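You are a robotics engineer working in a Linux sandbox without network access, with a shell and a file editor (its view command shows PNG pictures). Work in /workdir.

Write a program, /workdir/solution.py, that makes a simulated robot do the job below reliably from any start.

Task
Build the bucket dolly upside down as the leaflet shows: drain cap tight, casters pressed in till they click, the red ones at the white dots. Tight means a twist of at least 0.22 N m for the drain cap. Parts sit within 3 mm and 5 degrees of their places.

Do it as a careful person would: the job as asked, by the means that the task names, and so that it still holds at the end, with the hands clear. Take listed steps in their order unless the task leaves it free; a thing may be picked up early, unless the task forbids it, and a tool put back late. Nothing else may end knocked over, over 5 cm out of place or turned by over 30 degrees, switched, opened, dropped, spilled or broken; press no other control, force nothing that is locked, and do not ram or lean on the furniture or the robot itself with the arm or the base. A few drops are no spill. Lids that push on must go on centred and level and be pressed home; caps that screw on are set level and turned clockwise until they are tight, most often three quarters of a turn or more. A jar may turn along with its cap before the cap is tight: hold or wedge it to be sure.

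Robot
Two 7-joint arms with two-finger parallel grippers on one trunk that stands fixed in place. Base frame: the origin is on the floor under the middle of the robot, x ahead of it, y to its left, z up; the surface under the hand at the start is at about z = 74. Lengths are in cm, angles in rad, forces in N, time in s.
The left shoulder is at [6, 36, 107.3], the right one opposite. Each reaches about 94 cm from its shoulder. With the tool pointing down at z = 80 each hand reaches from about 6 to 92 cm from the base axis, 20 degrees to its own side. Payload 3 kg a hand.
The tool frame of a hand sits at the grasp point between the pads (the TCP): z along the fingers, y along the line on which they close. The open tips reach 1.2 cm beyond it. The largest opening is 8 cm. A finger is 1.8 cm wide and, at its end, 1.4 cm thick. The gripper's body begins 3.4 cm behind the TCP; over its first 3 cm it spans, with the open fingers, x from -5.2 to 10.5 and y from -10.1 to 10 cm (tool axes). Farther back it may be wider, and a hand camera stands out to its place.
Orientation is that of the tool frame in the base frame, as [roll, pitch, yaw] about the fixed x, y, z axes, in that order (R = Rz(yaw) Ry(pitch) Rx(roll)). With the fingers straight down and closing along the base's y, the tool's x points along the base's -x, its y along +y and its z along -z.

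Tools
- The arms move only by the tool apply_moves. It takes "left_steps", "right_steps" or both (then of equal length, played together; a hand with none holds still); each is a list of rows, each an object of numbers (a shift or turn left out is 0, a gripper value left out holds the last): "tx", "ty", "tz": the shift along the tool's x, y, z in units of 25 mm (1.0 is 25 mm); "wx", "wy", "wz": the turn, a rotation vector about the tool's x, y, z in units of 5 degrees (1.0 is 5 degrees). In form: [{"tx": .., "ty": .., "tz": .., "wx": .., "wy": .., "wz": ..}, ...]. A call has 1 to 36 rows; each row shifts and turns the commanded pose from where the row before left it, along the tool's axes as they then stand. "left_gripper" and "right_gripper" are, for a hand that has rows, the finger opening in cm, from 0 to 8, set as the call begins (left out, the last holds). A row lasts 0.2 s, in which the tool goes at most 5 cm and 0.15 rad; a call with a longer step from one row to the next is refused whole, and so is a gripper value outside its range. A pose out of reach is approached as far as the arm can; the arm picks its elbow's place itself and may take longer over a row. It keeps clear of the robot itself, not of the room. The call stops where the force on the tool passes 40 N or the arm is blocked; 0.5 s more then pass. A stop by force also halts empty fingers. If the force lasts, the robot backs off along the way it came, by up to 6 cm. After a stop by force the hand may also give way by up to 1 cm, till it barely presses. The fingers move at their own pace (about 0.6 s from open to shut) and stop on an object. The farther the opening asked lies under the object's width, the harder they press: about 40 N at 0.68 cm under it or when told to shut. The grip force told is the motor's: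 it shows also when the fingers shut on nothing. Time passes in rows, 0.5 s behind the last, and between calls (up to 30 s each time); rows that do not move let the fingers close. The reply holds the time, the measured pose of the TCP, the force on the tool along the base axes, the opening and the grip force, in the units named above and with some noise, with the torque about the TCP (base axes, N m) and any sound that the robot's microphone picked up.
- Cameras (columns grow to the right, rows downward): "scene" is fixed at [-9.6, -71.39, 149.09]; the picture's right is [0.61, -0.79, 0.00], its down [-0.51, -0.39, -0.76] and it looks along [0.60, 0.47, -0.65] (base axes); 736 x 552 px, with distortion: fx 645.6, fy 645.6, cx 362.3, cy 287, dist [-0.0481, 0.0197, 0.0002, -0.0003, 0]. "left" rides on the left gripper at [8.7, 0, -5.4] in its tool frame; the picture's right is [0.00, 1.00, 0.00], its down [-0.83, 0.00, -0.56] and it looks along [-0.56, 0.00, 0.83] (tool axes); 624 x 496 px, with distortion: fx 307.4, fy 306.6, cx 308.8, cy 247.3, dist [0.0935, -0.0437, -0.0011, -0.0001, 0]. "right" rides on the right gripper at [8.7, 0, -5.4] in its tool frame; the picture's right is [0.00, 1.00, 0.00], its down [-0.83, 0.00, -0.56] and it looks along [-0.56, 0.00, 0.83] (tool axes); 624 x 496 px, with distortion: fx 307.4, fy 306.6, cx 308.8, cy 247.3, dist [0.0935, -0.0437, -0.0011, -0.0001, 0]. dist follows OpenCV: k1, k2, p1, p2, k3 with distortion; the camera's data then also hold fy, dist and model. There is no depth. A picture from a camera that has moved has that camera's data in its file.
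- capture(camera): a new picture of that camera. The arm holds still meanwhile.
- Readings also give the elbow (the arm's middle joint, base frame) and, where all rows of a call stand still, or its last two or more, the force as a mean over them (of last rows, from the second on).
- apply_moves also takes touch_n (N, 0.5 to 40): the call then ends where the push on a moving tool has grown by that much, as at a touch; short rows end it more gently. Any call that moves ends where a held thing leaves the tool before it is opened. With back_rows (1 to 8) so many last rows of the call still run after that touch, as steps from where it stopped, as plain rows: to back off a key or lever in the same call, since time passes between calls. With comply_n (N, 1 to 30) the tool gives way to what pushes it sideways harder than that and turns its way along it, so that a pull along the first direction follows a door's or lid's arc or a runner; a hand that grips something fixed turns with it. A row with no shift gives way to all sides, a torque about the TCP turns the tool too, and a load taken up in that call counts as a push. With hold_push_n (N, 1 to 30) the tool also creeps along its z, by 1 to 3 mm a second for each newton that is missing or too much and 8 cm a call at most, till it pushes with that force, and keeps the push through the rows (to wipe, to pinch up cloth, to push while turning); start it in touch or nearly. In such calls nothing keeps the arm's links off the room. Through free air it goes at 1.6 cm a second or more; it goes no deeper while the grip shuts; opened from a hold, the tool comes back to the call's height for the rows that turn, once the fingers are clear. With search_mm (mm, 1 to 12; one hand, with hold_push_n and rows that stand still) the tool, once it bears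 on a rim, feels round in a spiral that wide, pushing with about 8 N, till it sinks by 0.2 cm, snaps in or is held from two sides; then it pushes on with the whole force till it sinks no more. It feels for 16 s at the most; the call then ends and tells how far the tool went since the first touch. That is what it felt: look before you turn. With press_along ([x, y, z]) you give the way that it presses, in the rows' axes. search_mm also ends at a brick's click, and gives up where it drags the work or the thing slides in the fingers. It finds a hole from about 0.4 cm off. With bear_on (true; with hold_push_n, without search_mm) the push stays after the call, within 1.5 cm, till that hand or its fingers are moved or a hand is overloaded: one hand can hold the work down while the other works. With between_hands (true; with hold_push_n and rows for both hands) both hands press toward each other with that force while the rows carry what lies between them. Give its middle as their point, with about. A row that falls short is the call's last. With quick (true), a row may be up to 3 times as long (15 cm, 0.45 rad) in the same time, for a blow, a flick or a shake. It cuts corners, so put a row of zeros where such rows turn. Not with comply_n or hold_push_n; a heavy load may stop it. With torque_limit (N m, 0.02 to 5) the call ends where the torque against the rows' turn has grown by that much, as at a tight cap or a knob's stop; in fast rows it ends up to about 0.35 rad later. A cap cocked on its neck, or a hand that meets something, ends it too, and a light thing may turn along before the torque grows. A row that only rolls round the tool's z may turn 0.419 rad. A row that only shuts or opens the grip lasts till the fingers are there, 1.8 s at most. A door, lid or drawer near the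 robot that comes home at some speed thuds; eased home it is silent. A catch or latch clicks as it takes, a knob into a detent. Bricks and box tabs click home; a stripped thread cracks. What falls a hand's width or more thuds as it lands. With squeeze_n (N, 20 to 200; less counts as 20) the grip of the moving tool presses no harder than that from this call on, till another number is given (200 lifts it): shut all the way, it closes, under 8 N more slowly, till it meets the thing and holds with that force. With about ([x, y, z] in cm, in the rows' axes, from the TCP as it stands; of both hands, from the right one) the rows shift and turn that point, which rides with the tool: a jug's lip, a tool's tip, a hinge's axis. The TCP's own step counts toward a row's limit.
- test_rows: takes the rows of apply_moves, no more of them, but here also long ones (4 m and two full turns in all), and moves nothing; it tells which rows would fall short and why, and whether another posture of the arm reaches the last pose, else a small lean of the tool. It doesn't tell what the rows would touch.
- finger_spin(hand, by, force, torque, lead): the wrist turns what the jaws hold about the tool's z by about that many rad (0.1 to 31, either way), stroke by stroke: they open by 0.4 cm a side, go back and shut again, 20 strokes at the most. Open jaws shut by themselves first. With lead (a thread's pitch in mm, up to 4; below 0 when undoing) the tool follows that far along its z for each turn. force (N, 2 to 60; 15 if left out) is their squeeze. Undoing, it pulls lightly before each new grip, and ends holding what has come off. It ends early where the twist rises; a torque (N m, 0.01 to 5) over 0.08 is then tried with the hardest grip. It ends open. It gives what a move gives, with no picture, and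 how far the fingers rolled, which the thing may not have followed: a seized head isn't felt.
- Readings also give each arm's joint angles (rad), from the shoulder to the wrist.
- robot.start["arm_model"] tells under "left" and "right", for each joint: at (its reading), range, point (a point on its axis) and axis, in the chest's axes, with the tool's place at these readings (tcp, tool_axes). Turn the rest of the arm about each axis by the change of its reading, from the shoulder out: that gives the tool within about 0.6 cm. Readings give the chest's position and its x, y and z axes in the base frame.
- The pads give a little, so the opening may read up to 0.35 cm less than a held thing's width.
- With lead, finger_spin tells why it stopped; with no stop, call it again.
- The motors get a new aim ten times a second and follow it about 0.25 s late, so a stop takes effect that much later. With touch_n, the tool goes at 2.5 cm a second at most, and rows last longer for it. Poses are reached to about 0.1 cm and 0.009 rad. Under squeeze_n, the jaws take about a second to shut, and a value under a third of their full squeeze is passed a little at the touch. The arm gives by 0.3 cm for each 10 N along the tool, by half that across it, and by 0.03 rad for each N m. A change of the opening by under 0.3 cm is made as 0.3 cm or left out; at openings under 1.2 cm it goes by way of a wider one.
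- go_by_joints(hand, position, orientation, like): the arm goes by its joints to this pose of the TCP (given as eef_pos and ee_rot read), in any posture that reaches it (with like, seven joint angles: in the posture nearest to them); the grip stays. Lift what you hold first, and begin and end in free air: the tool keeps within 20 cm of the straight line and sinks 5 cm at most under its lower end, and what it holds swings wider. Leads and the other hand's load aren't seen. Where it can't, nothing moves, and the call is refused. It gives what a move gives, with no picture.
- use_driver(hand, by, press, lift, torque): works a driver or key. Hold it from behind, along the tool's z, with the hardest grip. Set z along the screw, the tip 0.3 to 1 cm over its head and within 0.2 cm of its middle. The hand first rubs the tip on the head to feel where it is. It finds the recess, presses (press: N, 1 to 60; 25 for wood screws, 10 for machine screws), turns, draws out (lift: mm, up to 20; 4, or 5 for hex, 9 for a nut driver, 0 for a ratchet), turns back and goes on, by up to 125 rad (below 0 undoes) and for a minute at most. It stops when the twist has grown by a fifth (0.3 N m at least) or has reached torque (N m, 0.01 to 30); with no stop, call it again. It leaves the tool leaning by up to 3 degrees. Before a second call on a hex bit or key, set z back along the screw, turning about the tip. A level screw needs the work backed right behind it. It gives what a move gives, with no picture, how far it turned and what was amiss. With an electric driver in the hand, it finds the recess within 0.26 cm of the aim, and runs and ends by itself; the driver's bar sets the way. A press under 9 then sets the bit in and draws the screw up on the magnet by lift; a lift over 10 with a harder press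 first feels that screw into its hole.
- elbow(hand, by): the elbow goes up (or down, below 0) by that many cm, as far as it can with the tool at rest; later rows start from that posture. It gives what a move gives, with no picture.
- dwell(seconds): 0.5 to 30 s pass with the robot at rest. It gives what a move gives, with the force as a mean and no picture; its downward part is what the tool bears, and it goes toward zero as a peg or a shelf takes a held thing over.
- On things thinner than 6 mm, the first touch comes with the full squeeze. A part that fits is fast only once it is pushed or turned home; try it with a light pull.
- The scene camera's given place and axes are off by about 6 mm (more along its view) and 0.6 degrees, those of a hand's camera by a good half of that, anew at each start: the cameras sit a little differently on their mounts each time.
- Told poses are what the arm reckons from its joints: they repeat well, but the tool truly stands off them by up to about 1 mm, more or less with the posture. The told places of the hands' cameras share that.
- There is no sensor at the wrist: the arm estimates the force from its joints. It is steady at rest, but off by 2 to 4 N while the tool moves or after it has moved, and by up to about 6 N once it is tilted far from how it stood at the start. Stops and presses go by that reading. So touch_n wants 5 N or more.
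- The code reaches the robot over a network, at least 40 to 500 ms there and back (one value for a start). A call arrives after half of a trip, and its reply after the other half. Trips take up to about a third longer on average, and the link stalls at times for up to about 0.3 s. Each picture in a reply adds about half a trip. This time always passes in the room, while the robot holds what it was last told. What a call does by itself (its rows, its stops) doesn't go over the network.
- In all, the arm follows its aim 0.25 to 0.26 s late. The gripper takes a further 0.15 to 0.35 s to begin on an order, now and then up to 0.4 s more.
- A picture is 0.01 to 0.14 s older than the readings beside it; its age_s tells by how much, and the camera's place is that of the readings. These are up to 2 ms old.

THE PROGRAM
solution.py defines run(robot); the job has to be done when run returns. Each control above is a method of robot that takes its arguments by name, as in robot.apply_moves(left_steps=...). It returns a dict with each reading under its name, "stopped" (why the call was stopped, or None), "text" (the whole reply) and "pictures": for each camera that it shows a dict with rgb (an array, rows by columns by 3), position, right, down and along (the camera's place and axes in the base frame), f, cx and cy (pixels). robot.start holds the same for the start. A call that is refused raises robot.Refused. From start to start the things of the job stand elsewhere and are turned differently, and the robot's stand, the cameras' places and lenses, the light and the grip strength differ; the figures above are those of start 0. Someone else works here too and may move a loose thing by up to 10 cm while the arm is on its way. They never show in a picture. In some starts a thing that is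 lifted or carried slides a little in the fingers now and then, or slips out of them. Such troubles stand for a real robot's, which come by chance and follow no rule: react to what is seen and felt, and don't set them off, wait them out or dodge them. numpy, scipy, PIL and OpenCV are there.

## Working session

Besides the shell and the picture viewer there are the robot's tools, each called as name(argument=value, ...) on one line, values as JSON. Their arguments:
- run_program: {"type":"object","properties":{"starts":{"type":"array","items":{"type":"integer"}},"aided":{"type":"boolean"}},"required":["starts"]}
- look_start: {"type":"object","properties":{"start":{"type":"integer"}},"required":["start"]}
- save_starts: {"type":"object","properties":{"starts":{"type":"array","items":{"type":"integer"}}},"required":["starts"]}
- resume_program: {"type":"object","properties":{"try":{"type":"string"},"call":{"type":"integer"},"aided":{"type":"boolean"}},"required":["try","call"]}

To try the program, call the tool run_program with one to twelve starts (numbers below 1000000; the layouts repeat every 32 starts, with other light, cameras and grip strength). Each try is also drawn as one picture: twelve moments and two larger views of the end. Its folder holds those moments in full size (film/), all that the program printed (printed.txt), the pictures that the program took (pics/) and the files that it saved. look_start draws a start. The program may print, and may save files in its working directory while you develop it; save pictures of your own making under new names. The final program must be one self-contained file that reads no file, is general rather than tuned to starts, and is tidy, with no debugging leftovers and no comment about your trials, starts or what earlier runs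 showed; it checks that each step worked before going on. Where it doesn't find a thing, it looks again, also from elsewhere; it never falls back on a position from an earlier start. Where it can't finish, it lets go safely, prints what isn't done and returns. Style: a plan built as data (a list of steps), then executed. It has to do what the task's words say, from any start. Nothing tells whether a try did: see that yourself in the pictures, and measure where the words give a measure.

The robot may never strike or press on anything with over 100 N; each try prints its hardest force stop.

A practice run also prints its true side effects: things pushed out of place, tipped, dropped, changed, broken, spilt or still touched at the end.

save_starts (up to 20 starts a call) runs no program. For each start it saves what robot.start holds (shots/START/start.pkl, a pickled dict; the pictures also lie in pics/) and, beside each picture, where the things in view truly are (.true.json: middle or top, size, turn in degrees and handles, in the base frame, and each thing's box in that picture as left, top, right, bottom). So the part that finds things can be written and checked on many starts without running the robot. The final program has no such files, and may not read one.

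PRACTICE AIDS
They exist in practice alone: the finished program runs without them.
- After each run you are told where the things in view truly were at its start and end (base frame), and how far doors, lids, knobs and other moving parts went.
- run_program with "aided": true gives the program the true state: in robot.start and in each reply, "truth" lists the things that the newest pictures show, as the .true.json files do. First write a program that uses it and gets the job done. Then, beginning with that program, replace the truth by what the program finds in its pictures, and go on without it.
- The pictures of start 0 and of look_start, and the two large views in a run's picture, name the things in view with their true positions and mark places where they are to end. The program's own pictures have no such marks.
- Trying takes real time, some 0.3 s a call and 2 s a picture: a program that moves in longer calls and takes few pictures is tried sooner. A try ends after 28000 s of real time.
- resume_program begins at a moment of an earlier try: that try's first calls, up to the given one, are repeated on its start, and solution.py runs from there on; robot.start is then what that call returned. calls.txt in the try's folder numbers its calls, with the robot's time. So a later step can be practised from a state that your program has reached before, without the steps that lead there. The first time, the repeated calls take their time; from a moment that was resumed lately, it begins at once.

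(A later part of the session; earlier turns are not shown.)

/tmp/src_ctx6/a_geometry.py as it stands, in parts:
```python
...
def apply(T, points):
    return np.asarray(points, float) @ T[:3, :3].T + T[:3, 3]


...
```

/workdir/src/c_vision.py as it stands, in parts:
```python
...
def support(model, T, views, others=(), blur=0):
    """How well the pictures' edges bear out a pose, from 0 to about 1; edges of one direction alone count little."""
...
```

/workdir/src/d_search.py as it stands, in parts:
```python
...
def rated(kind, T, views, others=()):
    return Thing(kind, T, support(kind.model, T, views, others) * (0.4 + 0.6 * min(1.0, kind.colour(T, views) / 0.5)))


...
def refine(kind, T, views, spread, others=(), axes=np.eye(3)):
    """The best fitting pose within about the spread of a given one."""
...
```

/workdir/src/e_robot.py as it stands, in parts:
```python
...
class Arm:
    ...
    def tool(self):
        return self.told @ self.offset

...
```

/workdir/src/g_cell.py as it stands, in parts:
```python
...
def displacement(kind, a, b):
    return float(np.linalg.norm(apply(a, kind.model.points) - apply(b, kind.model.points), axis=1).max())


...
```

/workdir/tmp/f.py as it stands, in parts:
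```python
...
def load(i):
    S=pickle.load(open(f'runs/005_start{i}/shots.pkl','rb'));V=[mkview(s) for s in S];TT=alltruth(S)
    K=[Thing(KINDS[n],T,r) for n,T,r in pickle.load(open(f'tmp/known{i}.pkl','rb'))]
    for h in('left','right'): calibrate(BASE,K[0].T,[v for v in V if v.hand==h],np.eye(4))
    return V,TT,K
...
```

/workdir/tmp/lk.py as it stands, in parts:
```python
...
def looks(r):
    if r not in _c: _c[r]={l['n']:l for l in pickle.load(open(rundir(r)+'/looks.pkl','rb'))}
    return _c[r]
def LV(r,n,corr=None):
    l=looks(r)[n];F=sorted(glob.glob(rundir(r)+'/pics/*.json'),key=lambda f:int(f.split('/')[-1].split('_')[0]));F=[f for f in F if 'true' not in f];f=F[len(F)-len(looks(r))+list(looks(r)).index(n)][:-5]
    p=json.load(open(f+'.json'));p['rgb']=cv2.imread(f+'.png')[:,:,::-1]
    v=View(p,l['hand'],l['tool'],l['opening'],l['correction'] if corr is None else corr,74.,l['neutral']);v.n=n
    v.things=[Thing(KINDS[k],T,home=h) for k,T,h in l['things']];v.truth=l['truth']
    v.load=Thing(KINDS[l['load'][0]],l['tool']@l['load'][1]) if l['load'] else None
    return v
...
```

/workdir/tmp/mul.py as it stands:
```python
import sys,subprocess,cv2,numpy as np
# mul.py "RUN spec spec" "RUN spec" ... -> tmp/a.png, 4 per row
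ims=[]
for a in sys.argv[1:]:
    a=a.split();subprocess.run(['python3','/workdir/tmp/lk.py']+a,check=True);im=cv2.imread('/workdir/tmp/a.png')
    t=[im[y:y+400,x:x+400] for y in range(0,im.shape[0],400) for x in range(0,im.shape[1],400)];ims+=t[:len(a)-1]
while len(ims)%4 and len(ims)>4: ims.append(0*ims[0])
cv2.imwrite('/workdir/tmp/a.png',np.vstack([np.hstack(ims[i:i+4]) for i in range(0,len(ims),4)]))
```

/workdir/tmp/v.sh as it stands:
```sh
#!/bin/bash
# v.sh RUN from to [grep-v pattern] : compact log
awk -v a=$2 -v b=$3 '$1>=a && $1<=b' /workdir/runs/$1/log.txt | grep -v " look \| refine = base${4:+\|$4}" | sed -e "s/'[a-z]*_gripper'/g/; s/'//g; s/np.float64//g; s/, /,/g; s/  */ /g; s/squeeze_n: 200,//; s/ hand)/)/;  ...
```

```bash
cd /workdir && W=170 tmp/v.sh 022_start8 122 186; cat tmp/tg.py
```

```text
 122 . r3 p[63.08,4.08,84.26] F[0.7,-0.2,1.6] Mz-0.12 w4.08 t313.2 q[0.4,0.7,0.2,1.6,-0.2,0.8,0.2] 
 123 . r25 {touch_n: 7} p[63.11,4.11,81.54] F[0.5,0.1,2.8] Mz-0.08 w4.08 t318.5 stopped in row 23 (right): TOUCH 
 124 . r1 {g: 5.48} p[63.11,4.11,81.54] F[0.7,0.3,2.5] Mz-0.08 w5.47 t319.7 
 125 . r12 p[63.11,4.08,81.53] F[-0.1,-0.2,0.1] Mz0.03 w5.47 t322.7 q[0.0,1.0,0.8,1.5,-0.8,0.9,-2.9] 
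 126 . r1 p[63.06,4.23,81.54] F[0.5,-0.9,-0.4] Mz0.05 w5.47 t323.5 
 127 . r1 {g: 0.0} p[63.1,4.18,81.52] F[-1.1,-0.9,-0.6] Mz-0.04 w4.13 t325.2 
 128 . r36 {hold_push_n: 15,torque_limit: 0.35} p[63.16,4.25,81.35] F[-4.2,-4.2,15.1] Mz-0.17 w4.13 t333.0 q[0.4,0.8,0.2,1.6,-0.2,0.8,-0.0] 
 128 run_down = False
 129 . r3 p[63.17,4.26,81.36] F[1.0,-1.2,5.1] Mz-0.17 w4.13 t334.2 q[0.4,0.8,0.2,1.6,-0.2,0.8,-0.0] 
 130 . r1 p[63.08,4.21,81.37] F[1.1,-0.3,1.9] Mz-0.17 w4.13 t335.0 
 131 . r1 {g: 5.48} p[63.07,4.21,81.36] F[-0.9,-1.0,2.0] Mz-0.17 w5.52 t336.2 
 132 . r12 p[63.11,4.16,81.43] F[-0.3,-1.9,1.2] Mz-0.2 w5.52 t339.2 q[0.0,1.0,0.7,1.5,-0.8,0.9,-3.0] 
 133 . r1 p[63.01,4.24,81.36] F[0.9,-1.8,1.4] Mz-0.1 w5.52 t340.1 
 134 . r1 {g: 0.0} p[63.03,4.23,81.36] F[0.8,-1.6,1.1] Mz-0.1 w4.13 t341.8 
 135 . r36 {hold_push_n: 15,torque_limit: 0.35} p[63.24,4.46,81.16] F[0.3,-0.1,13.7] Mz-0.07 w4.13 t349.6 q[0.5,0.8,0.2,1.6,-0.2,0.8,-0.1] 
 135 run_down = False
 136 . r17 {hold_push_n: 15,torque_limit: 0.35} p[63.26,4.35,81.08] F[1.6,-2.1,15.5] Mz-0.1 w4.13 t353.6 q[0.7,0.8,-0.1,1.6,0.1,0.8,1.2] 
 136 run_down = False
 137 . r3 p[63.19,4.31,81.07] F[2.9,-0.7,5.8] Mz-0.13 w4.13 t354.8 q[0.7,0.8,-0.1,1.6,0.1,0.8,1.2] 
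 138 . r1 p[63.06,4.26,81.09] F[1.3,-0.2,1.6] Mz-0.14 w4.13 t355.6 
 139 . r1 {g: 5.48} p[63.03,4.27,81.07] F[-0.2,-0.8,1.7] Mz-0.15 w5.52 t356.8 
 140 . r12 p[63.02,4.23,81.07] F[-0.3,0.6,1.3] Mz-0.13 w5.52 t359.8 q[0.1,0.9,0.6,1.6,-0.6,0.9,-2.1] 
 141 . r1 p[63.08,4.31,81.07] F[-0.4,-0.8,2.2] Mz-0.12 w5.52 t360.6 
 142 . r1 {g: 0.0} p[63.08,4.3,81.07] F[-0.3,-0.6,2.1] Mz-0.13 w4.1 t362.3 
 143 . r36 {hold_push_n: 15,torque_limit: 0.35} p[63.13,4.56,80.86] F[-3.6,-2.6,14.8] Mz-0.04 w4.1 t372.1 q[0.6,0.8,0.0,1.6,-0.0,0.8,0.7] 
 143 run_down = False
 144 . r2 p[63.12,4.53,80.86] F[-0.4,1.5,4.0] Mz-0.1 w4.1 t373.1 
 145 . r1 p[63.05,4.41,80.87] F[1.0,1.5,4.0] Mz-0.07 w4.1 t373.9 
 146 . r1 p[63.05,4.4,80.87] F[0.0,0.2,2.6] Mz-0.05 w4.1 t374.7 
 147 . r1 {g: 5.48} p[63.08,4.34,80.97] F[-0.5,-0.8,1.5] Mz-0.14 w5.5 t375.9 
 148 . r12 p[63.07,4.31,80.94] F[-0.4,-0.4,1.1] Mz-0.25 w5.5 t378.9 q[0.1,0.9,0.6,1.5,-0.7,0.9,-2.6] 
 149 . r1 p[63.09,4.43,80.9] F[0.4,-0.7,0.9] Mz-0.21 w5.5 t379.6 
 150 . r1 {g: 0.0} p[63.08,4.43,80.91] F[-0.5,-0.2,0.2] Mz-0.18 w4.08 t381.4 
 151 . r36 {hold_push_n: 15,torque_limit: 0.35} p[63.18,4.51,80.78] F[-0.3,-0.6,1.0] Mz0.07 w4.08 t387.6 q[0.4,0.8,0.3,1.6,-0.3,0.8,-0.8] stopped in row 24 (right): the t
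 151 run_down = True
 152 . r1 {hold_push_n: 22} p[63.19,4.53,80.78] F[-4.4,-4.1,12.4] Mz0.1 w4.08 t388.4 
 153 . r2 p[63.2,4.53,80.77] F[-5.2,-6.0,13.4] Mz0.12 w4.08 t389.4 
 154 . r2 p[63.2,4.53,80.77] F[-5.7,-4.0,13.0] Mz0.09 w4.08 t390.4 
 155 . r2 p[63.2,4.53,80.77] F[-5.8,-4.0,12.5] Mz0.11 w4.08 t391.4 
 156 . r2 p[63.2,4.53,80.77] F[-4.8,-4.2,11.9] Mz0.01 w4.08 t392.3 
 157 . r2 p[63.2,4.53,80.76] F[-4.0,-5.2,12.2] Mz-0.02 w4.08 t393.3 
 158 . r2 p[63.21,4.54,80.76] F[-4.3,-6.0,12.1] Mz0.03 w4.08 t394.3 
 159 . r1 p[63.21,4.54,80.76] F[-4.2,-5.6,12.8] Mz-0.08 w4.08 t395.1 
 159 tighten = False
 160 . r24 {hold_push_n: 15,torque_limit: 0.35} p[63.22,4.56,80.62] F[-4.1,-0.9,15.0] Mz-0.08 w4.08 t400.5 q[0.7,0.8,-0.1,1.6,0.1,0.8,1.2] 
 160 run_down = False
 161 . r2 p[63.21,4.55,80.62] F[0.2,2.3,4.1] Mz-0.11 w4.08 t401.5 
 162 . r1 p[63.18,4.51,80.62] F[-0.1,0.8,0.9] Mz-0.08 w4.08 t402.3 
 163 . r1 {g: 5.48} p[63.23,4.48,80.6] F[-0.3,-0.4,0.0] Mz0.01 w5.47 t403.3 
 164 . r12 p[63.24,4.49,80.61] F[-0.5,-0.9,0.6] Mz-0.11 w5.47 t406.3 q[0.2,0.9,0.5,1.5,-0.6,0.8,-2.1] 
 165 . r1 p[63.25,4.53,80.61] F[-0.6,-1.0,2.3] Mz-0.16 w5.47 t407.1 
 166 . r1 {g: 0.0} p[63.22,4.56,80.59] F[-0.5,-1.5,2.6] Mz-0.09 w4.06 t408.6 
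 167 . r36 {hold_push_n: 15,torque_limit: 0.35} p[63.34,4.76,80.55] F[-0.4,0.3,1.4] Mz-0.3 w4.06 t411.4 q[0.3,0.9,0.4,1.5,-0.5,0.8,-1.5] stopped in row 9 (right): the tor
 167 run_down = True
 168 . r1 {hold_push_n: 22} p[63.38,4.75,80.55] F[-4.4,-3.9,10.9] Mz-0.14 w4.06 t412.2 
 169 . r2 p[63.55,4.83,80.56] F[0.1,0.3,11.9] Mz0.21 w4.06 t413.4 
 170 . r2 p[63.52,4.78,80.52] F[1.3,0.7,10.2] Mz0.21 w4.06 t414.4 
 171 . r2 p[63.55,4.77,80.52] F[1.2,-1.1,9.2] Mz0.33 w4.08 t415.4 
 172 . r2 p[63.64,4.75,80.5] F[1.0,-2.6,9.9] Mz0.37 w4.08 t416.4 
 173 . r2 p[63.51,4.85,80.5] F[0.6,-0.4,11.0] Mz0.21 w4.08 t417.4 
 174 . r2 p[63.46,4.81,80.49] F[0.1,-0.9,10.6] Mz0.15 w4.08 t418.3 
 175 . r2 p[63.54,4.82,80.48] F[-0.4,0.8,9.5] Mz0.23 w4.08 t419.4 
 176 . r2 p[63.55,4.82,80.47] F[-1.9,-0.4,7.8] Mz0.02 w4.08 t420.4 
 177 . r2 p[63.55,4.69,80.49] F[-0.9,0.4,10.0] Mz0.26 w4.08 t421.3 
 178 . r2 p[63.45,4.73,80.44] F[-0.5,-1.8,8.8] Mz0.45 w4.08 t422.3 
 179 . r1 p[63.45,4.74,80.43] F[0.0,-2.6,10.3] Mz0.01 w4.08 t423.1 
 179 tighten = True
 180 . r2 p[63.4,4.69,80.42] F[1.4,-0.3,2.1] Mz-0.03 w4.08 t424.1 
 181 . r1 {g: 5.48} p[63.37,4.68,80.35] F[-0.3,-0.5,0.4] Mz0.0 w5.5 t425.3 
 182 . r5 p[63.34,4.72,83.89] F[-1.1,-1.5,0.4] Mz-0.16 w5.5 t426.9 q[0.3,0.8,0.4,1.6,-0.4,0.9,-1.2] 
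 183 . r5 p[60.5,7.56,90.89] F[-0.9,0.1,0.3] Mz-0.27 w5.5 t428.7 q[0.3,0.7,0.4,1.6,-0.4,1.0,-1.2] 
 185 . r15 {g: 8.0} p[68.95,6.73,103.57] F[-1.5,-1.5,0.2] Mz-0.07 w7.99 t432.9 q[0.1,0.7,0.7,1.4,-0.6,1.0,-2.8] 
import re,glob,sys
for f in sorted(sum((glob.glob(f'/workdir/runs/{r}*/log.txt') for r in sys.argv[1:]),[])):
    L=open(f).read().split('\n');print(f.split('/')[-2],end=' ')
    for i,l in enumerate(L):
        if 'tighten =' in l:
            j=i-1
            while 'run_down =' not in L[j]: j-=1
            rows=[re.search(r'F\[.*?, .*?, (.*?)\] Mz(\S+)',x) for x in L[j-1:i]]
            st=re.search(r'in row (\d+)',L[j-1])
            print('\n   row',st and st.group(1),' '.join(f"{float(m.group(1)):.0f}/{m.group(2)}" for m in rows if m),l.split()[-1],end=' ')
            last=i
    print([re.search(r'yaw\S+',l).group(0) for l in L[last:] if 'refit =' in l][:1] if any('tighten =' in l for l in L) else '')
```

```bash
cd /workdir && grep -n "carry_out: \|MISHAP\|end real\|passe\|force on the tool p\|left the tool" runs/022_start9/log.txt | sed -n '14,60p' | cut -c1-190; grep -h "stopped" runs/022_start9/log.txt | grep -v "TOUCH\|torque" | cut -c1-260
```

```text
526: 313  carry_out: ===== sleeve into socket 5  real 783s cpu 99s
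554: 329  carry_out: ===== red caster into socket 3  real 833s cpu 101s
569: 338     . r7  p[51.58, 14.71, 88.8] F[-0.3, -0.5, 1.9] Mz-0.13 w0.0 t709.0 q[0.5,0.6,0.4,1.7,-0.3,0.9,-0.6] stopped in row 4 (right hand): the held thing left the tool 
570: 338     MISHAP the right hand was stopped on its way: stopped in row 4 (right hand): the held thing left the tool; the commanded pose is now the measured one
572: 339  carry_out: ===== red caster into socket 3  real 848s cpu 102s
647: 397  carry_out: ===== red caster into socket 3  real 949s cpu 120s
671: 412  carry_out: ===== red caster into socket 3  real 1000s cpu 122s
693: 427  carry_out: ===== red caster into socket 4  real 1071s cpu 124s
734: 462   MISHAP no red caster is to be seen
735: 462  carry_out: ===== red caster into socket 4  real 1126s cpu 136s
791: 501  carry_out: ===== red caster into socket 4  real 1206s cpu 146s
817: 518  carry_out: ===== red caster into socket 4  real 1262s cpu 149s
842: 536  carry_out: ===== grey caster into socket 1  real 1363s cpu 150s
878: 563  carry_out: ===== grey caster into socket 2  real 1470s cpu 152s
903: 577  carry_out: ===== grey caster into socket 2  real 1493s cpu 156s
986: 645  carry_out: ===== grey caster into socket 2  real 1723s cpu 160s
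996: 649  carry_out: ===== grey caster into socket 2  real 1729s cpu 161s
1040: 675  carry_out: ===== grey caster into socket 2  real 1781s cpu 173s
1063: 689  carry_out: ===== grey caster into socket 2  real 1826s cpu 176s
1085: 704  carry_out: ===== grey caster into socket 5  real 1903s cpu 178s
1112: 720  carry_out: ===== grey caster into socket 5  real 1931s cpu 180s
1135: 734  carry_out: ===== grey caster into socket 5  real 1979s cpu 182s
1160: 752  end real 2045s cpu 184s rss 494
 116    . r30 {'touch_n': 22} p[58.13, -6.05, 79.45] F[0.4, -0.1, 1.3] Mz-0.1 w3.48 t290.3  stopped in row 29 (right hand): the force on the tool passed its limit at 40 N (the readings are from after the stop) 
 338     . r7  p[51.58, 14.71, 88.8] F[-0.3, -0.5, 1.9] Mz-0.13 w0.0 t709.0 q[0.5,0.6,0.4,1.7,-0.3,0.9,-0.6] stopped in row 4 (right hand): the held thing left the tool 
 338     MISHAP the right hand was stopped on its way: stopped in row 4 (right hand): the held thing left the tool; the commanded pose is now the measured one
```

```bash
cd /workdir && W=190 tmp/v.sh 022_start9 108 120; W=210 tmp/v.sh 022_start9 563 704 " \. [lr]" | cut -c1-200
```

```text
 108 . r1 {g: 2.05} p[58.95,-7.68,81.67] F[-0.1,1.3,0.0] Mz0.0 w2.08 t276.6 
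 109 . r5 p[58.92,-7.71,85.14] F[-2.2,0.3,0.8] Mz-0.26 w2.08 t278.2 q[0.2,0.5,0.3,2.0,-0.2,0.7,0.1] 
 110 . r2 p[58.95,-7.61,88.15] F[-1.3,-1.5,1.7] Mz0.02 w2.08 t279.5 
 111 refit = [58.06,-6.13,73.99] up[-0.0,-0.0,1.0] yaw0.2 s0.64
 111 snug r0.30 moved [0. 0. 0.] yaw -0.0 TRUTH d[0.06,-0.03,-1.26] tilt18 yaw-167.0 PRIOR d[0.06,-0.03,-1.26] 
 111 seated = False
 111 tamp: 
 112 . r3 {g: 3.5} p[58.1,-6.19,83.25] F[0.0,-0.9,0.1] Mz-0.08 w3.48 t281.4 q[0.2,0.5,0.3,2.0,-0.3,0.6,0.2] 
 113 . r1 p[58.1,-6.2,83.27] F[-0.1,-0.6,0.0] Mz-0.07 w3.48 t282.2 
 114 . r1 p[58.03,-6.04,83.29] F[0.1,0.8,2.6] Mz-0.05 w3.48 t283.1 
 115 . r1 p[58.06,-6.07,83.3] F[-0.7,0.6,0.1] Mz-0.04 w3.48 t283.9 
 116 . r30 {touch_n: 22} p[58.13,-6.05,79.45] F[0.4,-0.1,1.3] Mz-0.1 w3.48 t290.3 stopped in row 29 (right): the force on the tool passed its limit at 40 N (the readings are from after the s
 117 . r5 p[58.09,-6.05,82.83] F[-1.4,-0.8,-0.7] Mz0.01 w3.48 t292.0 q[0.2,0.5,0.3,2.0,-0.3,0.6,0.2] 
 117 tamp = True
 117 carry_out: ===== drain cap screwed tight real 344s cpu 81s
 117 sighted: drain cap at [ 71.4 -39.2 75.8] right cost 0.4 w4.18/5.48 lean 0,0 -> base [58.1 -6.1 78.2]
 118 . r11 {g: 5.48} p[71.44,-39.27,82.65] F[0.1,0.3,2.9] Mz-0.05 w5.49 t295.1 q[-0.2,0.7,0.1,1.8,-0.1,0.7,0.0] 
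 119 refine = drain cap r0.75 [71.44,-39.23,73.98] up[-0.0,0.0,1.0] yaw47.1 moved [ 0.01 0.02 -0.02] [-0. -0. 2.]
 119 locate = True drain cap r0.75 [71.43,-39.23,74.0] up[-0.0,0.0,1.0] yaw47.1 
 119 sighted = True
 119 take: 
 120 . r4 {g: 5.48} p[71.47,-39.21,79.39] F[-2.4,-1.9,0.6] Mz-0.1 w5.49 t297.1 q[-0.2,0.7,0.1,1.8,-0.1,0.7,-0.0] 
 563 carry_out: ===== grey caster into socket 2 real 1470s cpu 152s
 563 sighted: grey caster at [58.9 43.5 75.5] left cost 18.3 w5.00/6.30 lean 0,0 -> table [78.8 29.3 75.5]
 567 refine = grey caster r0.70 [57.17,39.25,75.48] up[0.61,0.79,-0.01] yaw142.1 TRUTH d[-0.01,0.14,-0.07] tilt91 yaw142.0 moved [-0.03 0. -0.01] [-0.7 0.1 -0.1]
 567 locate = True grey caster r0.54 [57.17,39.22,75.5] up[0.61,0.79,-0.0] yaw142.4 TRUTH d[-0.02,0.11,-0.0] tilt91 yaw142.0
 567 sighted = True
 567 take: 
 570 set_down: 
 570 enter: 
 571 aim = [77.35,35.68,75.96] up[0.0,0.0,-1.0] yaw-90.0 HELD 
 577 refine = grey caster r0.74 [78.86,29.32,75.54] up[0.01,1.0,-0.01] yaw179.4 TRUTH d[0.04,0.08,-0.03] tilt91 yaw179.0 moved [ 0.02 -0.01 0.04] [-0.6 -1. -0.6]
 577 locate = True grey caster r0.63 [78.87,29.32,75.5] up[0.0,1.0,-0.0] yaw179.7 TRUTH d[0.02,0.07,-0.0] tilt91 yaw179.0
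 577 carry_out: ===== grey caster into socket 2 real 1493s cpu 156s
 577 sighted: grey caster at [77.6 33.8 75.5] left cost 11.6 w5.00/6.30 lean 45,44 -> base [62.4 7.6 78.6]
 581 refine = grey caster r0.79 [78.84,29.33,75.54] up[0.01,1.0,-0.01] yaw179.4 TRUTH d[0.02,0.09,-0.05] tilt91 yaw179.0 moved [-0.03 0.01 0.04] [-0.8 -1. -0.3]
 581 locate = True grey caster r0.73 [78.83,29.33,75.5] up[0.01,1.0,-0.0] yaw179.4 TRUTH d[0.01,0.09,-0.0] tilt91 yaw179.0
 581 sighted = True
 581 take: 
 584 enter: 
 587 refit = [58.07,-5.9,74.0] up[-0.0,-0.0,1.0] yaw0.3 s0.71
 587 aim = [63.89,7.89,85.21] up[0.0,-0.71,-0.71] yaw90.2 HELD d[0.23,1.03,1.28] tilt46 yaw0.0
 634 regard_load: PRIOR d[0.19,0.91,1.19] tilt51 yaw1.0
 634 refine = grey caster r0.23 [59.5,9.65,85.37] up[0.0,-0.71,0.71] yaw0.2 TRUTH d[0.19,0.91,0.21] tilt51 yaw1.0 moved [-0. 0. -0.98] [-0. 0. 0.]
 634 refine = grey caster r0.41 [59.51,10.08,86.42] up[0.0,-0.86,0.51] yaw0.2 TRUTH d[0.19,0.65,0.37] tilt51 yaw1.0 moved [-0. 0.43 0.07] [14.5 0. -0. ]
 634 regard_load = in tool: d[-0.26 0. 0.82] [-0. 14.5 0. ]
 634 refit = [58.09,-5.9,74.0] up[-0.0,-0.0,1.0] yaw0.2 s0.73
 634 aim = [63.91,9.27,85.26] up[0.0,-0.86,-0.51] yaw90.2 HELD d[0.19,0.65,0.37] tilt51 yaw1.0
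 645 carry_out: ===== grey caster into socket 2 real 1723s cpu 160s
 645 sighted: grey caster at [63.8 7.8 84. ] left cost 0.5 w3.00/4.30 lean 0,0 -> base [62.4 7.6 78.6]
 649 refit = [58.06,-5.94,74.0] up[-0.0,-0.0,1.0] yaw0.3 s0.71
 649 refine = grey caster r0.06 [61.86,7.41,78.91] up[0.04,0.06,1.0] yaw1.8 moved [-0.59 -0.32 -0.64] [-3.7 2.2 1.6]
 649 locate = False grey caster r0.73 [62.45,7.73,79.54] up[-0.0,-0.0,1.0] yaw0.3 
 649 sighted = False
 649 carry_out: ===== grey caster into socket 2 real 1729s cpu 161s
 649 seek: [(grey caster,1)]
 655 refine = grey caster r0.42 [73.72,18.55,75.61] up[-0.26,-0.97,-0.02] yaw-15.0 TRUTH d[0.8,0.02,0.01] tilt91 yaw-161.0 moved [0.3 0. 0.03] [ 0.3 0.5 -2.7]
 655 find_all = grey caster [73. 14. 75.]r0.63
 655 examine: grey caster r0.63 [72.83,18.5,75.5] up[0.32,-0.95,-0.0] yaw-161.1 TRUTH d[0.07,-0.01,-0.0] tilt91 yaw-161.0
 661 refine = grey caster r0.74 [72.8,18.52,75.5] up[0.33,-0.95,-0.0] yaw-160.9 TRUTH d[0.05,-0.0,-0.04] tilt91 yaw-161.0 moved [-0.03 0.01 -0. ] [ 0.5 -0.7 0.1]
 661 refine = grey caster r0.49 [73.61,18.55,75.52] up[-0.25,-0.97,-0.01] yaw-14.3 TRUTH d[0.75,0.03,-0.03] tilt91 yaw-161.0 moved [0.24 0. 0.01] [ 0.1 0.8 -2.1]
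 661 examine = grey caster r0.73 [72.8,18.52,75.5] up[0.32,-0.95,-0.0] yaw-161.1 TRUTH d[0.04,0.0,-0.0] tilt91 yaw-161.0
 661 sighted: grey caster at [50.4 43.1 75.5] left cost 18.6 w5.00/6.30 lean 14,15 -> table [81.3 26.8 75.5]
 665 refine = grey caster r0.72 [55.09,43.08,75.56] up[-0.96,0.27,-0.02] yaw-105.7 TRUTH d[0.06,0.06,-0.06] tilt91 yaw-106.0 moved [ 0.02 -0.01 0.06] [ 0.1 -1.5 -0.1]
 665 locate = True grey caster r0.64 [55.03,43.05,75.5] up[-0.96,0.28,-0.0] yaw-106.0 TRUTH d[0.0,0.05,-0.0] tilt91 yaw-106.0
 665 sighted = True
 665 take: 
 668 set_down: 
 668 enter: 
 669 aim = [79.85,33.05,76.03] up[0.0,0.26,-0.97] yaw90.0 HELD 
 675 refine = grey caster r0.78 [81.58,26.86,75.62] up[-0.04,1.0,-0.02] yaw-177.6 TRUTH d[0.03,0.05,0.03] tilt91 yaw-178.0 moved [0.24 0.03 0.12] [-0.9 -0.7 2.4]
 675 locate = True grey caster r0.74 [81.53,26.86,75.5] up[-0.03,1.0,-0.0] yaw-178.1 TRUTH d[0.01,0.06,0.0] tilt91 yaw-178.0
 675 carry_out: ===== grey caster into socket 2 real 1781s cpu 173s
 675 sighted: grey caster at [80.1 31.3 75.5] left cost 11.5 w5.00/6.30 lean 45,44 -> base [62.4 7.6 78.6]
 679 refine = grey caster r0.80 [81.58,26.85,75.59] up[-0.04,1.0,-0.01] yaw-177.6 TRUTH d[0.02,0.04,0.0] tilt91 yaw-178.0 moved [ 0.05 -0.01 0.09] [-0.8 -1.1 0.5]
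 679 locate = True grey caster r0.76 [81.55,26.85,75.5] up[-0.04,1.0,-0.0] yaw-177.7 TRUTH d[0.0,0.04,-0.0] tilt91 yaw-178.0
 679 sighted = True
 679 take: 
 682 enter: 
 685 refit = [58.07,-5.92,74.0] up[-0.0,-0.0,1.0] yaw0.3 s0.71
 685 aim = [63.88,7.87,85.25] up[0.0,-0.71,-0.71] yaw90.2 HELD d[0.11,-0.12,0.2] tilt46 yaw0.0
 689 carry_out: ===== grey caster into socket 2 real 1826s cpu 176s
 689 sighted: grey caster at [63.7 7.5 83.4] left cost 0.5 w3.00/4.30 lean 0,0 -> base [62.4 7.6 78.6]
 693 refit = [58.04,-5.92,74.0] up[-0.0,-0.0,1.0] yaw0.4 s0.68
 693 refine = grey caster r0.58 [62.35,7.67,78.78] up[-0.0,-0.01,1.0] yaw-0.3 TRUTH d[0.02,0.14,0.03] tilt0 yaw-1.0 moved [-0.01 0.16 -0.13] [ 0.5 -0.1 -0.7]
 693 locate = True grey caster r0.58 [62.35,7.67,78.78] up[-0.0,-0.01,1.0] yaw-0.3 TRUTH d[0.02,0.14,0.03] tilt0 yaw-1.0
 693 sighted = True
 693 take: 
 704 carry_out: ===== grey caster into socket 5 real 1903s cpu 178s
 704 sighted: grey caster at [73. 13.9 75.5] left cost 17.7 w5.00/6.30 lean 0,0 -> table [76.3 29.3 75.5]
```

```bash
cd /workdir && W=170 tmp/v.sh 022_start9 581 592 "refine\|locate"; W=170 tmp/v.sh 022_start9 628 645 "refine\|locate"; OMP_NUM_THREADS=1 python3 tmp/mul.py "022_start9 587:load:7 634:load:7 634:load:7:n 685:load:7"
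```

```text
 581 sighted = True
 581 take: 
 582 . l5 {g: 6.3} p[77.41,36.15,78.34] F[2.2,-1.2,-1.9] Mz-0.2 w6.34 t1207.6 q[0.1,1.1,-0.5,1.2,1.2,1.4,0.8] 
 583 . l9 {touch_n: 8} p[77.52,36.05,75.71] F[2.0,0.1,-2.5] Mz-0.14 w6.34 t1210.0 
 584 . l1 {g: 0.0} p[77.55,36.12,75.69] F[1.8,-0.6,-2.2] Mz-0.08 w4.91 t1211.9 
 584 enter: 
 585 . l8 {touch_n: 20} p[77.55,36.1,78.75] F[1.3,-0.4,-3.2] Mz-0.15 w4.85 t1214.7 
 586 . l33 p[60.98,4.99,91.33] F[1.0,0.7,-0.3] Mz-0.11 w4.85 t1222.2 q[0.9,0.5,-0.4,1.9,0.3,0.8,-1.2] 
 587 refit = [58.07,-5.9,74.0] up[-0.0,-0.0,1.0] yaw0.3 s0.71
 587 aim = [63.89,7.89,85.21] up[0.0,-0.71,-0.71] yaw90.2 HELD d[0.23,1.03,1.28] tilt46 yaw0.0
 588 . l9 p[63.76,7.91,88.58] F[2.2,-0.9,-3.3] Mz-0.17 w4.85 t1225.2 q[0.4,0.5,-0.1,2.0,1.2,0.8,-2.2] 
 589 . l1 p[63.78,7.9,88.69] F[1.9,-0.1,-3.7] Mz-0.15 w4.85 t1226.1 
 590 . l1 p[63.8,7.85,88.56] F[0.9,0.2,-3.9] Mz0.14 w4.85 t1227.0 
 591 . l24 {touch_n: 7} p[63.87,7.8,87.88] F[2.3,-0.8,-1.9] Mz-0.03 w4.85 t1229.5 stopped in row 9 (left): TOUCH 
 592 . l19 {touch_n: 7} p[63.83,7.82,87.88] F[2.3,0.0,-1.8] Mz-0.13 w4.85 t1230.9 stopped in row 4 (left): TOUCH 
 628 . l19 {touch_n: 7} p[63.79,7.53,87.87] F[1.7,-1.2,-2.6] Mz-0.17 w4.84 t1291.1 stopped in row 4 (left): TOUCH 
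 629 . l3 p[63.96,7.57,88.49] F[1.9,-0.1,-3.7] Mz-0.08 w4.84 t1292.4 q[0.3,0.5,0.0,1.9,1.2,0.8,-2.1] 
 630 . l23 {touch_n: 7} p[64.0,7.63,87.89] F[2.0,0.7,-2.2] Mz-0.05 w4.84 t1294.6 stopped in row 8 (left): TOUCH 
 631 . l19 {touch_n: 7} p[63.99,7.63,87.89] F[2.7,0.6,-1.3] Mz-0.08 w4.84 t1296.0 stopped in row 4 (left): TOUCH 
 632 . l4 p[63.97,7.6,89.84] F[1.6,0.2,-3.8] Mz-0.1 w4.84 t1297.5 q[0.3,0.5,0.0,2.0,1.2,0.8,-2.1] 
 633 . l7 p[60.95,5.06,91.24] F[-0.4,-0.5,-0.8] Mz-0.01 w4.84 t1299.7 q[0.8,0.5,-0.3,1.9,0.2,0.8,-1.2] 
 634 regard_load: PRIOR d[0.19,0.91,1.19] tilt51 yaw1.0
 634 regard_load = in tool: d[-0.26 0. 0.82] [-0. 14.5 0. ]
 634 refit = [58.09,-5.9,74.0] up[-0.0,-0.0,1.0] yaw0.2 s0.73
 634 aim = [63.91,9.27,85.26] up[0.0,-0.86,-0.51] yaw90.2 HELD d[0.19,0.65,0.37] tilt51 yaw1.0
 635 . l11 p[63.84,9.19,88.66] F[2.7,-0.2,-4.6] Mz-0.05 w4.84 t1303.5 q[0.2,0.5,0.1,2.0,1.4,1.0,-2.4] 
 636 . l24 {touch_n: 7} p[63.87,9.26,87.41] F[1.9,0.3,-1.7] Mz-0.04 w4.84 t1306.5 stopped in row 12 (left): TOUCH 
 637 . l15 {touch_n: 7} p[63.89,9.28,87.38] F[2.3,-0.2,-2.4] Mz-0.16 w4.84 t1307.9 stopped in row 4 (left): TOUCH 
 638 . l3 p[63.92,9.25,87.95] F[2.1,-0.5,-3.8] Mz-0.19 w4.84 t1309.2 q[0.2,0.6,0.1,1.9,1.4,1.0,-2.4] 
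 639 . l19 {touch_n: 7} p[64.01,9.22,87.29] F[3.2,-0.5,-4.5] Mz-0.26 w4.84 t1311.5 stopped in row 9 (left): TOUCH 
 640 . l15 {touch_n: 7} p[63.99,9.23,86.45] F[2.6,-0.8,-3.2] Mz-0.23 w4.84 t1314.1 stopped in row 10 (left): TOUCH 
 641 . l9 {touch_n: 7} p[63.98,9.26,86.35] F[2.7,-0.5,-4.8] Mz-0.1 w4.82 t1315.6 stopped in row 4 (left): TOUCH 
 642 . l3 p[63.91,9.3,87.0] F[2.9,-0.9,-4.5] Mz-0.16 w4.82 t1316.9 q[0.2,0.6,0.1,1.9,1.4,1.0,-2.4] 
 643 . l13 {touch_n: 7} p[63.92,9.36,86.32] F[3.5,0.1,-3.5] Mz-0.26 w4.82 t1319.0 stopped in row 8 (left): TOUCH 
 644 . l1 {g: 6.3} p[63.92,9.37,86.42] F[3.5,0.0,-2.5] Mz-0.25 w6.32 t1320.3 
 645 . l5 p[63.91,9.4,89.87] F[2.7,-0.4,-3.5] Mz-0.29 w6.32 t1321.9 q[0.2,0.5,0.1,2.0,1.4,1.0,-2.3] 
 645 carry_out: ===== grey caster into socket 2 real 1723s cpu 160s
 645 sighted: grey caster at [63.8 7.8 84. ] left cost 0.5 w3.00/4.30 lean 0,0 -> base [62.4 7.6 78.6]
```

View /workdir/tmp/a.png

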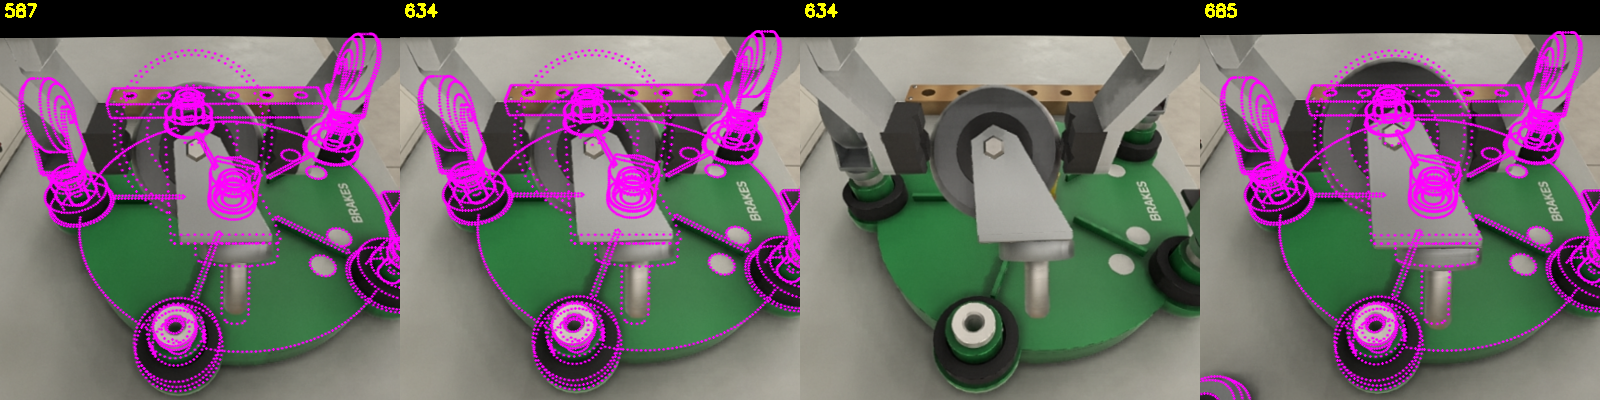

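```bash
cd /workdir && cat > tmp/t2.py <<'E'
import sys; sys.path.insert(0,'/workdir/tmp')
from lk import *
NAMES={'grey caster':'plain caster','red caster':'braked caster','drain cap':'drain cap'}
def terr(kind,T,truth):
    c=apply(T,kind.model.middle); tr=[t for t in truth if NAMES[kind.name] in t['name']]
    if not tr: return None
    t=min(tr,key=lambda t:np.linalg.norm(c-t['centre'])); d=c-t['centre']
    return d if np.linalg.norm(d)<5 else None
np.set_printoptions(precision=2,suppress=True,linewidth=200)
for r in sys.argv[1:]:
    for n,l in looks(r).items():
        if l['load'] and l['load'][0] in NAMES:
            v=LV(r,n);k=v.load.kind;T0=v.load.T;ax=v.tool[:3,:3]
            out=[]
            for spread in ((0.8,1e-3,0.8,1e-4,1e-4,1e-4),(0.3,1e-3,0.3,1e-4,0.25,1e-4)):
                f=refine(k,T0,[v],spread,axes=ax)
                e=terr(k,f.T,v.truth)
                out.append(f"r{f.rating:.2f} s2 {support(k.model,f.T,[v],blur=2):.2f} disp{displacement(k,f.T,T0):.2f} e{np.linalg.norm(e) if e is not None else -1:.2f}")
            e=terr(k,T0,v.truth)
            print(r[-6:],n,k.name[:4],f"w{l['opening']:.1f} prior r{rated(k,T0,[v]).rating:.2f} s2 {support(k.model,T0,[v],blur=2):.2f} e{np.linalg.norm(e) if e is not None else -1:.2f} |",' | '.join(out))
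E
OMP_NUM_THREADS=1 python3 tmp/t2.py 022_start4 022_start5 022_start7 022_start8 022_start9 020_start0 020_start1
```

```text
start4 115 drai w4.1 prior r0.40 s2 0.75 e-1.00 | r0.67 s2 0.87 disp0.07 e-1.00 | r0.66 s2 0.86 disp0.09 e-1.00
start4 349 red  w2.8 prior r0.39 s2 0.56 e0.07 | r0.45 s2 0.56 disp0.07 e0.10 | r0.45 s2 0.56 disp0.09 e0.10
start4 385 red  w4.9 prior r0.21 s2 0.45 e0.08 | r0.34 s2 0.53 disp0.51 e0.48 | r0.35 s2 0.53 disp0.61 e0.49
start4 418 grey w2.8 prior r0.30 s2 0.55 e-1.00 | r0.41 s2 0.55 disp0.06 e-1.00 | r0.41 s2 0.55 disp0.07 e-1.00
start4 458 grey w4.9 prior r0.21 s2 0.39 e0.10 | r0.44 s2 0.76 disp0.31 e0.26 | r0.48 s2 0.79 disp0.35 e0.17
start4 508 grey w4.9 prior r0.41 s2 0.77 e0.14 | r0.41 s2 0.79 disp0.20 e0.16 | r0.48 s2 0.78 disp0.52 e0.14
start5 129 drai w4.0 prior r0.43 s2 0.73 e-1.00 | r0.50 s2 0.77 disp0.05 e-1.00 | r0.50 s2 0.77 disp0.06 e-1.00
start5 341 red  w2.8 prior r0.25 s2 0.50 e0.13 | r0.37 s2 0.56 disp0.06 e0.13 | r0.37 s2 0.56 disp0.08 e0.13
start5 379 red  w4.9 prior r0.42 s2 0.75 e0.12 | r0.50 s2 0.77 disp0.37 e0.33 | r0.50 s2 0.82 disp0.50 e0.24
start5 410 grey w2.8 prior r0.31 s2 0.46 e-1.00 | r0.33 s2 0.46 disp0.05 e-1.00 | r0.37 s2 0.47 disp0.31 e-1.00
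start5 436 grey w2.8 prior r0.30 s2 0.52 e0.32 | r0.35 s2 0.54 disp0.18 e0.46 | r0.35 s2 0.57 disp0.56 e0.42
start5 482 grey w2.8 prior r0.30 s2 0.53 e0.36 | r0.39 s2 0.55 disp0.17 e0.50 | r0.42 s2 0.57 disp0.51 e0.46
start5 574 grey w4.9 prior r0.48 s2 0.81 e0.12 | r0.69 s2 0.89 disp0.07 e0.11 | r0.70 s2 0.89 disp0.08 e0.11
start5 621 grey w4.9 prior r0.33 s2 0.65 e0.09 | r0.72 s2 1.00 disp0.17 e0.08 | r0.73 s2 1.00 disp0.17 e0.08
start7 118 drai w4.1 prior r0.45 s2 0.70 e-1.00 | r0.56 s2 0.72 disp0.05 e-1.00 | r0.56 s2 0.72 disp0.05 e-1.00
start7 355 red  w2.8 prior r0.30 s2 0.50 e0.11 | r0.32 s2 0.50 disp0.05 e0.09 | r0.34 s2 0.50 disp0.18 e0.10
start7 394 red  w2.8 prior r0.14 s2 0.36 e0.13 | r0.31 s2 0.45 disp0.83 e0.74 | r0.29 s2 0.42 disp0.84 e0.70
start7 425 grey w2.8 prior r0.20 s2 0.56 e-1.00 | r0.19 s2 0.56 disp0.08 e-1.00 | r0.19 s2 0.56 disp0.10 e-1.00
start7 463 grey w4.9 prior r0.25 s2 0.56 e0.12 | r0.30 s2 0.63 disp0.17 e0.13 | r0.31 s2 0.61 disp0.53 e0.25
start7 508 grey w4.9 prior r0.21 s2 0.45 e0.16 | r0.40 s2 0.70 disp0.31 e0.23 | r0.40 s2 0.63 disp0.14 e0.09
start8 121 drai w4.1 prior r0.58 s2 0.76 e-1.00 | r0.58 s2 0.76 disp0.00 e-1.00 | r0.57 s2 0.76 disp0.02 e-1.00
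start8 458 red  w4.9 prior r0.53 s2 0.87 e0.12 | r0.58 s2 0.92 disp0.12 e0.20 | r0.59 s2 0.94 disp0.15 e0.16
start8 509 red  w4.9 prior r0.43 s2 0.74 e0.13 | r0.50 s2 0.78 disp0.24 e0.33 | r0.52 s2 0.80 disp0.25 e0.23
start8 540 grey w2.8 prior r0.23 s2 0.47 e-1.00 | r0.33 s2 0.47 disp0.53 e-1.00 | r0.41 s2 0.55 disp1.22 e-1.00
start8 596 grey w4.9 prior r0.24 s2 0.52 e0.13 | r0.44 s2 0.73 disp0.12 e0.16 | r0.47 s2 0.79 disp0.79 e0.24
start8 646 grey w4.9 prior r0.39 s2 0.80 e0.05 | r0.63 s2 0.93 disp0.33 e0.28 | r0.70 s2 0.94 disp0.49 e0.01
start9 125 drai w4.1 prior r0.53 s2 0.80 e-1.00 | r0.62 s2 0.82 disp0.03 e-1.00 | r0.61 s2 0.82 disp0.04 e-1.00
start9 408 red  w4.9 prior r0.28 s2 0.57 e0.18 | r0.40 s2 0.74 disp0.32 e0.27 | r0.43 s2 0.71 disp0.45 e0.29
start9 513 red  w2.8 prior r0.25 s2 0.47 e0.20 | r0.30 s2 0.51 disp0.19 e0.22 | r0.40 s2 0.55 disp1.00 e0.52
start9 546 grey w2.8 prior r0.26 s2 0.47 e0.07 | r0.32 s2 0.49 disp1.50 e1.54 | r0.30 s2 0.55 disp1.23 e0.40
start9 587 grey w4.8 prior r0.13 s2 0.39 e1.65 | r0.46 s2 0.75 disp1.99 e0.42 | r0.16 s2 0.44 disp1.08 e1.16
start9 634 grey w4.8 prior r0.14 s2 0.40 e1.51 | r0.52 s2 0.81 disp1.72 e0.30 | r0.31 s2 0.69 disp1.44 e0.68
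start9 685 grey w4.9 prior r0.17 s2 0.51 e0.26 | r0.45 s2 0.83 disp0.27 e0.22 | r0.41 s2 0.87 disp0.66 e0.25
start9 730 grey w4.9 prior r0.33 s2 0.70 e0.18 | r0.57 s2 0.89 disp0.21 e0.21 | r0.64 s2 0.92 disp0.45 e0.11
start0 139 drai w4.1 prior r0.41 s2 0.75 e-1.00 | r0.62 s2 0.83 disp0.06 e-1.00 | r0.62 s2 0.82 disp0.08 e-1.00
start0 375 red  w2.8 prior r0.34 s2 0.54 e0.15 | r0.39 s2 0.55 disp0.08 e0.10 | r0.42 s2 0.47 disp0.40 e0.40
start0 397 red  w2.8 prior r0.26 s2 0.48 e0.11 | r0.38 s2 0.50 disp0.09 e0.04 | r0.38 s2 0.50 disp0.12 e0.05
start0 413 red  w2.8 prior r0.43 s2 0.50 e0.08 | r0.42 s2 0.51 disp0.06 e0.05 | r0.42 s2 0.51 disp0.06 e0.05
start0 432 grey w4.9 prior r0.63 s2 0.94 e-1.00 | r0.62 s2 0.93 disp0.12 e-1.00 | r0.62 s2 0.93 disp0.13 e-1.00
start0 445 grey w2.8 prior r0.16 s2 0.39 e-1.00 | r0.16 s2 0.39 disp0.02 e-1.00 | r0.18 s2 0.39 disp0.04 e-1.00
start0 481 grey w4.9 prior r0.30 s2 0.56 e0.13 | r0.74 s2 0.97 disp0.14 e0.11 | r0.75 s2 0.98 disp0.16 e0.10
start0 494 grey w2.8 prior r0.44 s2 0.63 e0.08 | r0.49 s2 0.64 disp0.05 e0.06 | r0.49 s2 0.64 disp0.09 e0.05
start0 535 grey w4.9 prior r0.19 s2 0.39 e0.18 | r0.70 s2 0.89 disp0.18 e0.13 | r0.72 s2 0.91 disp0.21 e0.13
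start0 548 grey w2.8 prior r0.28 s2 0.42 e0.07 | r0.36 s2 0.44 disp0.04 e0.09 | r0.39 s2 0.45 disp0.07 e0.08
start1 116 drai w4.1 prior r0.55 s2 0.78 e-1.00 | r0.56 s2 0.78 disp0.09 e-1.00 | r0.56 s2 0.78 disp0.10 e-1.00
start1 348 red  w2.8 prior r0.37 s2 0.55 e0.11 | r0.45 s2 0.55 disp0.26 e0.34 | r0.44 s2 0.55 disp0.19 e0.23
start1 384 red  w4.9 prior r0.29 s2 0.52 e0.14 | r0.30 s2 0.53 disp0.06 e0.13 | r0.40 s2 0.62 disp0.94 e0.46
start1 401 red  w2.8 prior r0.25 s2 0.43 e0.21 | r0.26 s2 0.44 disp0.06 e0.18 | r0.26 s2 0.43 disp0.11 e0.25
start1 421 grey w2.8 prior r0.05 s2 0.16 e0.66 | r0.18 s2 0.23 disp0.40 e0.90 | r0.18 s2 0.25 disp0.49 e0.91
start1 467 grey w2.8 prior r0.13 s2 0.29 e0.80 | r0.23 s2 0.30 disp0.29 e1.08 | r0.20 s2 0.22 disp1.21 e1.30
start1 541 grey w2.8 prior r0.27 s2 0.45 e-1.00 | r0.36 s2 0.54 disp0.13 e-1.00 | r0.36 s2 0.54 disp0.18 e-1.00
start1 554 grey w2.8 prior r0.39 s2 0.48 e-1.00 | r0.40 s2 0.49 disp0.06 e-1.00 | r0.40 s2 0.49 disp0.07 e-1.00
start1 589 grey w4.9 prior r0.35 s2 0.74 e0.12 | r0.51 s2 0.88 disp0.07 e0.12 | r0.54 s2 0.87 disp0.20 e0.13
start1 602 grey w2.8 prior r0.32 s2 0.52 e0.20 | r0.38 s2 0.55 disp0.27 e0.29 | r0.38 s2 0.55 disp0.26 e0.23
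start1 636 grey w2.8 prior r0.19 s2 0.45 e0.20 | r0.34 s2 0.56 disp0.11 e0.21 | r0.41 s2 0.58 disp0.25 e0.13
start1 652 grey w2.8 prior r0.28 s2 0.39 e0.19 | r0.26 s2 0.38 disp0.14 e0.11 | r0.29 s2 0.38 disp0.13 e0.14
```

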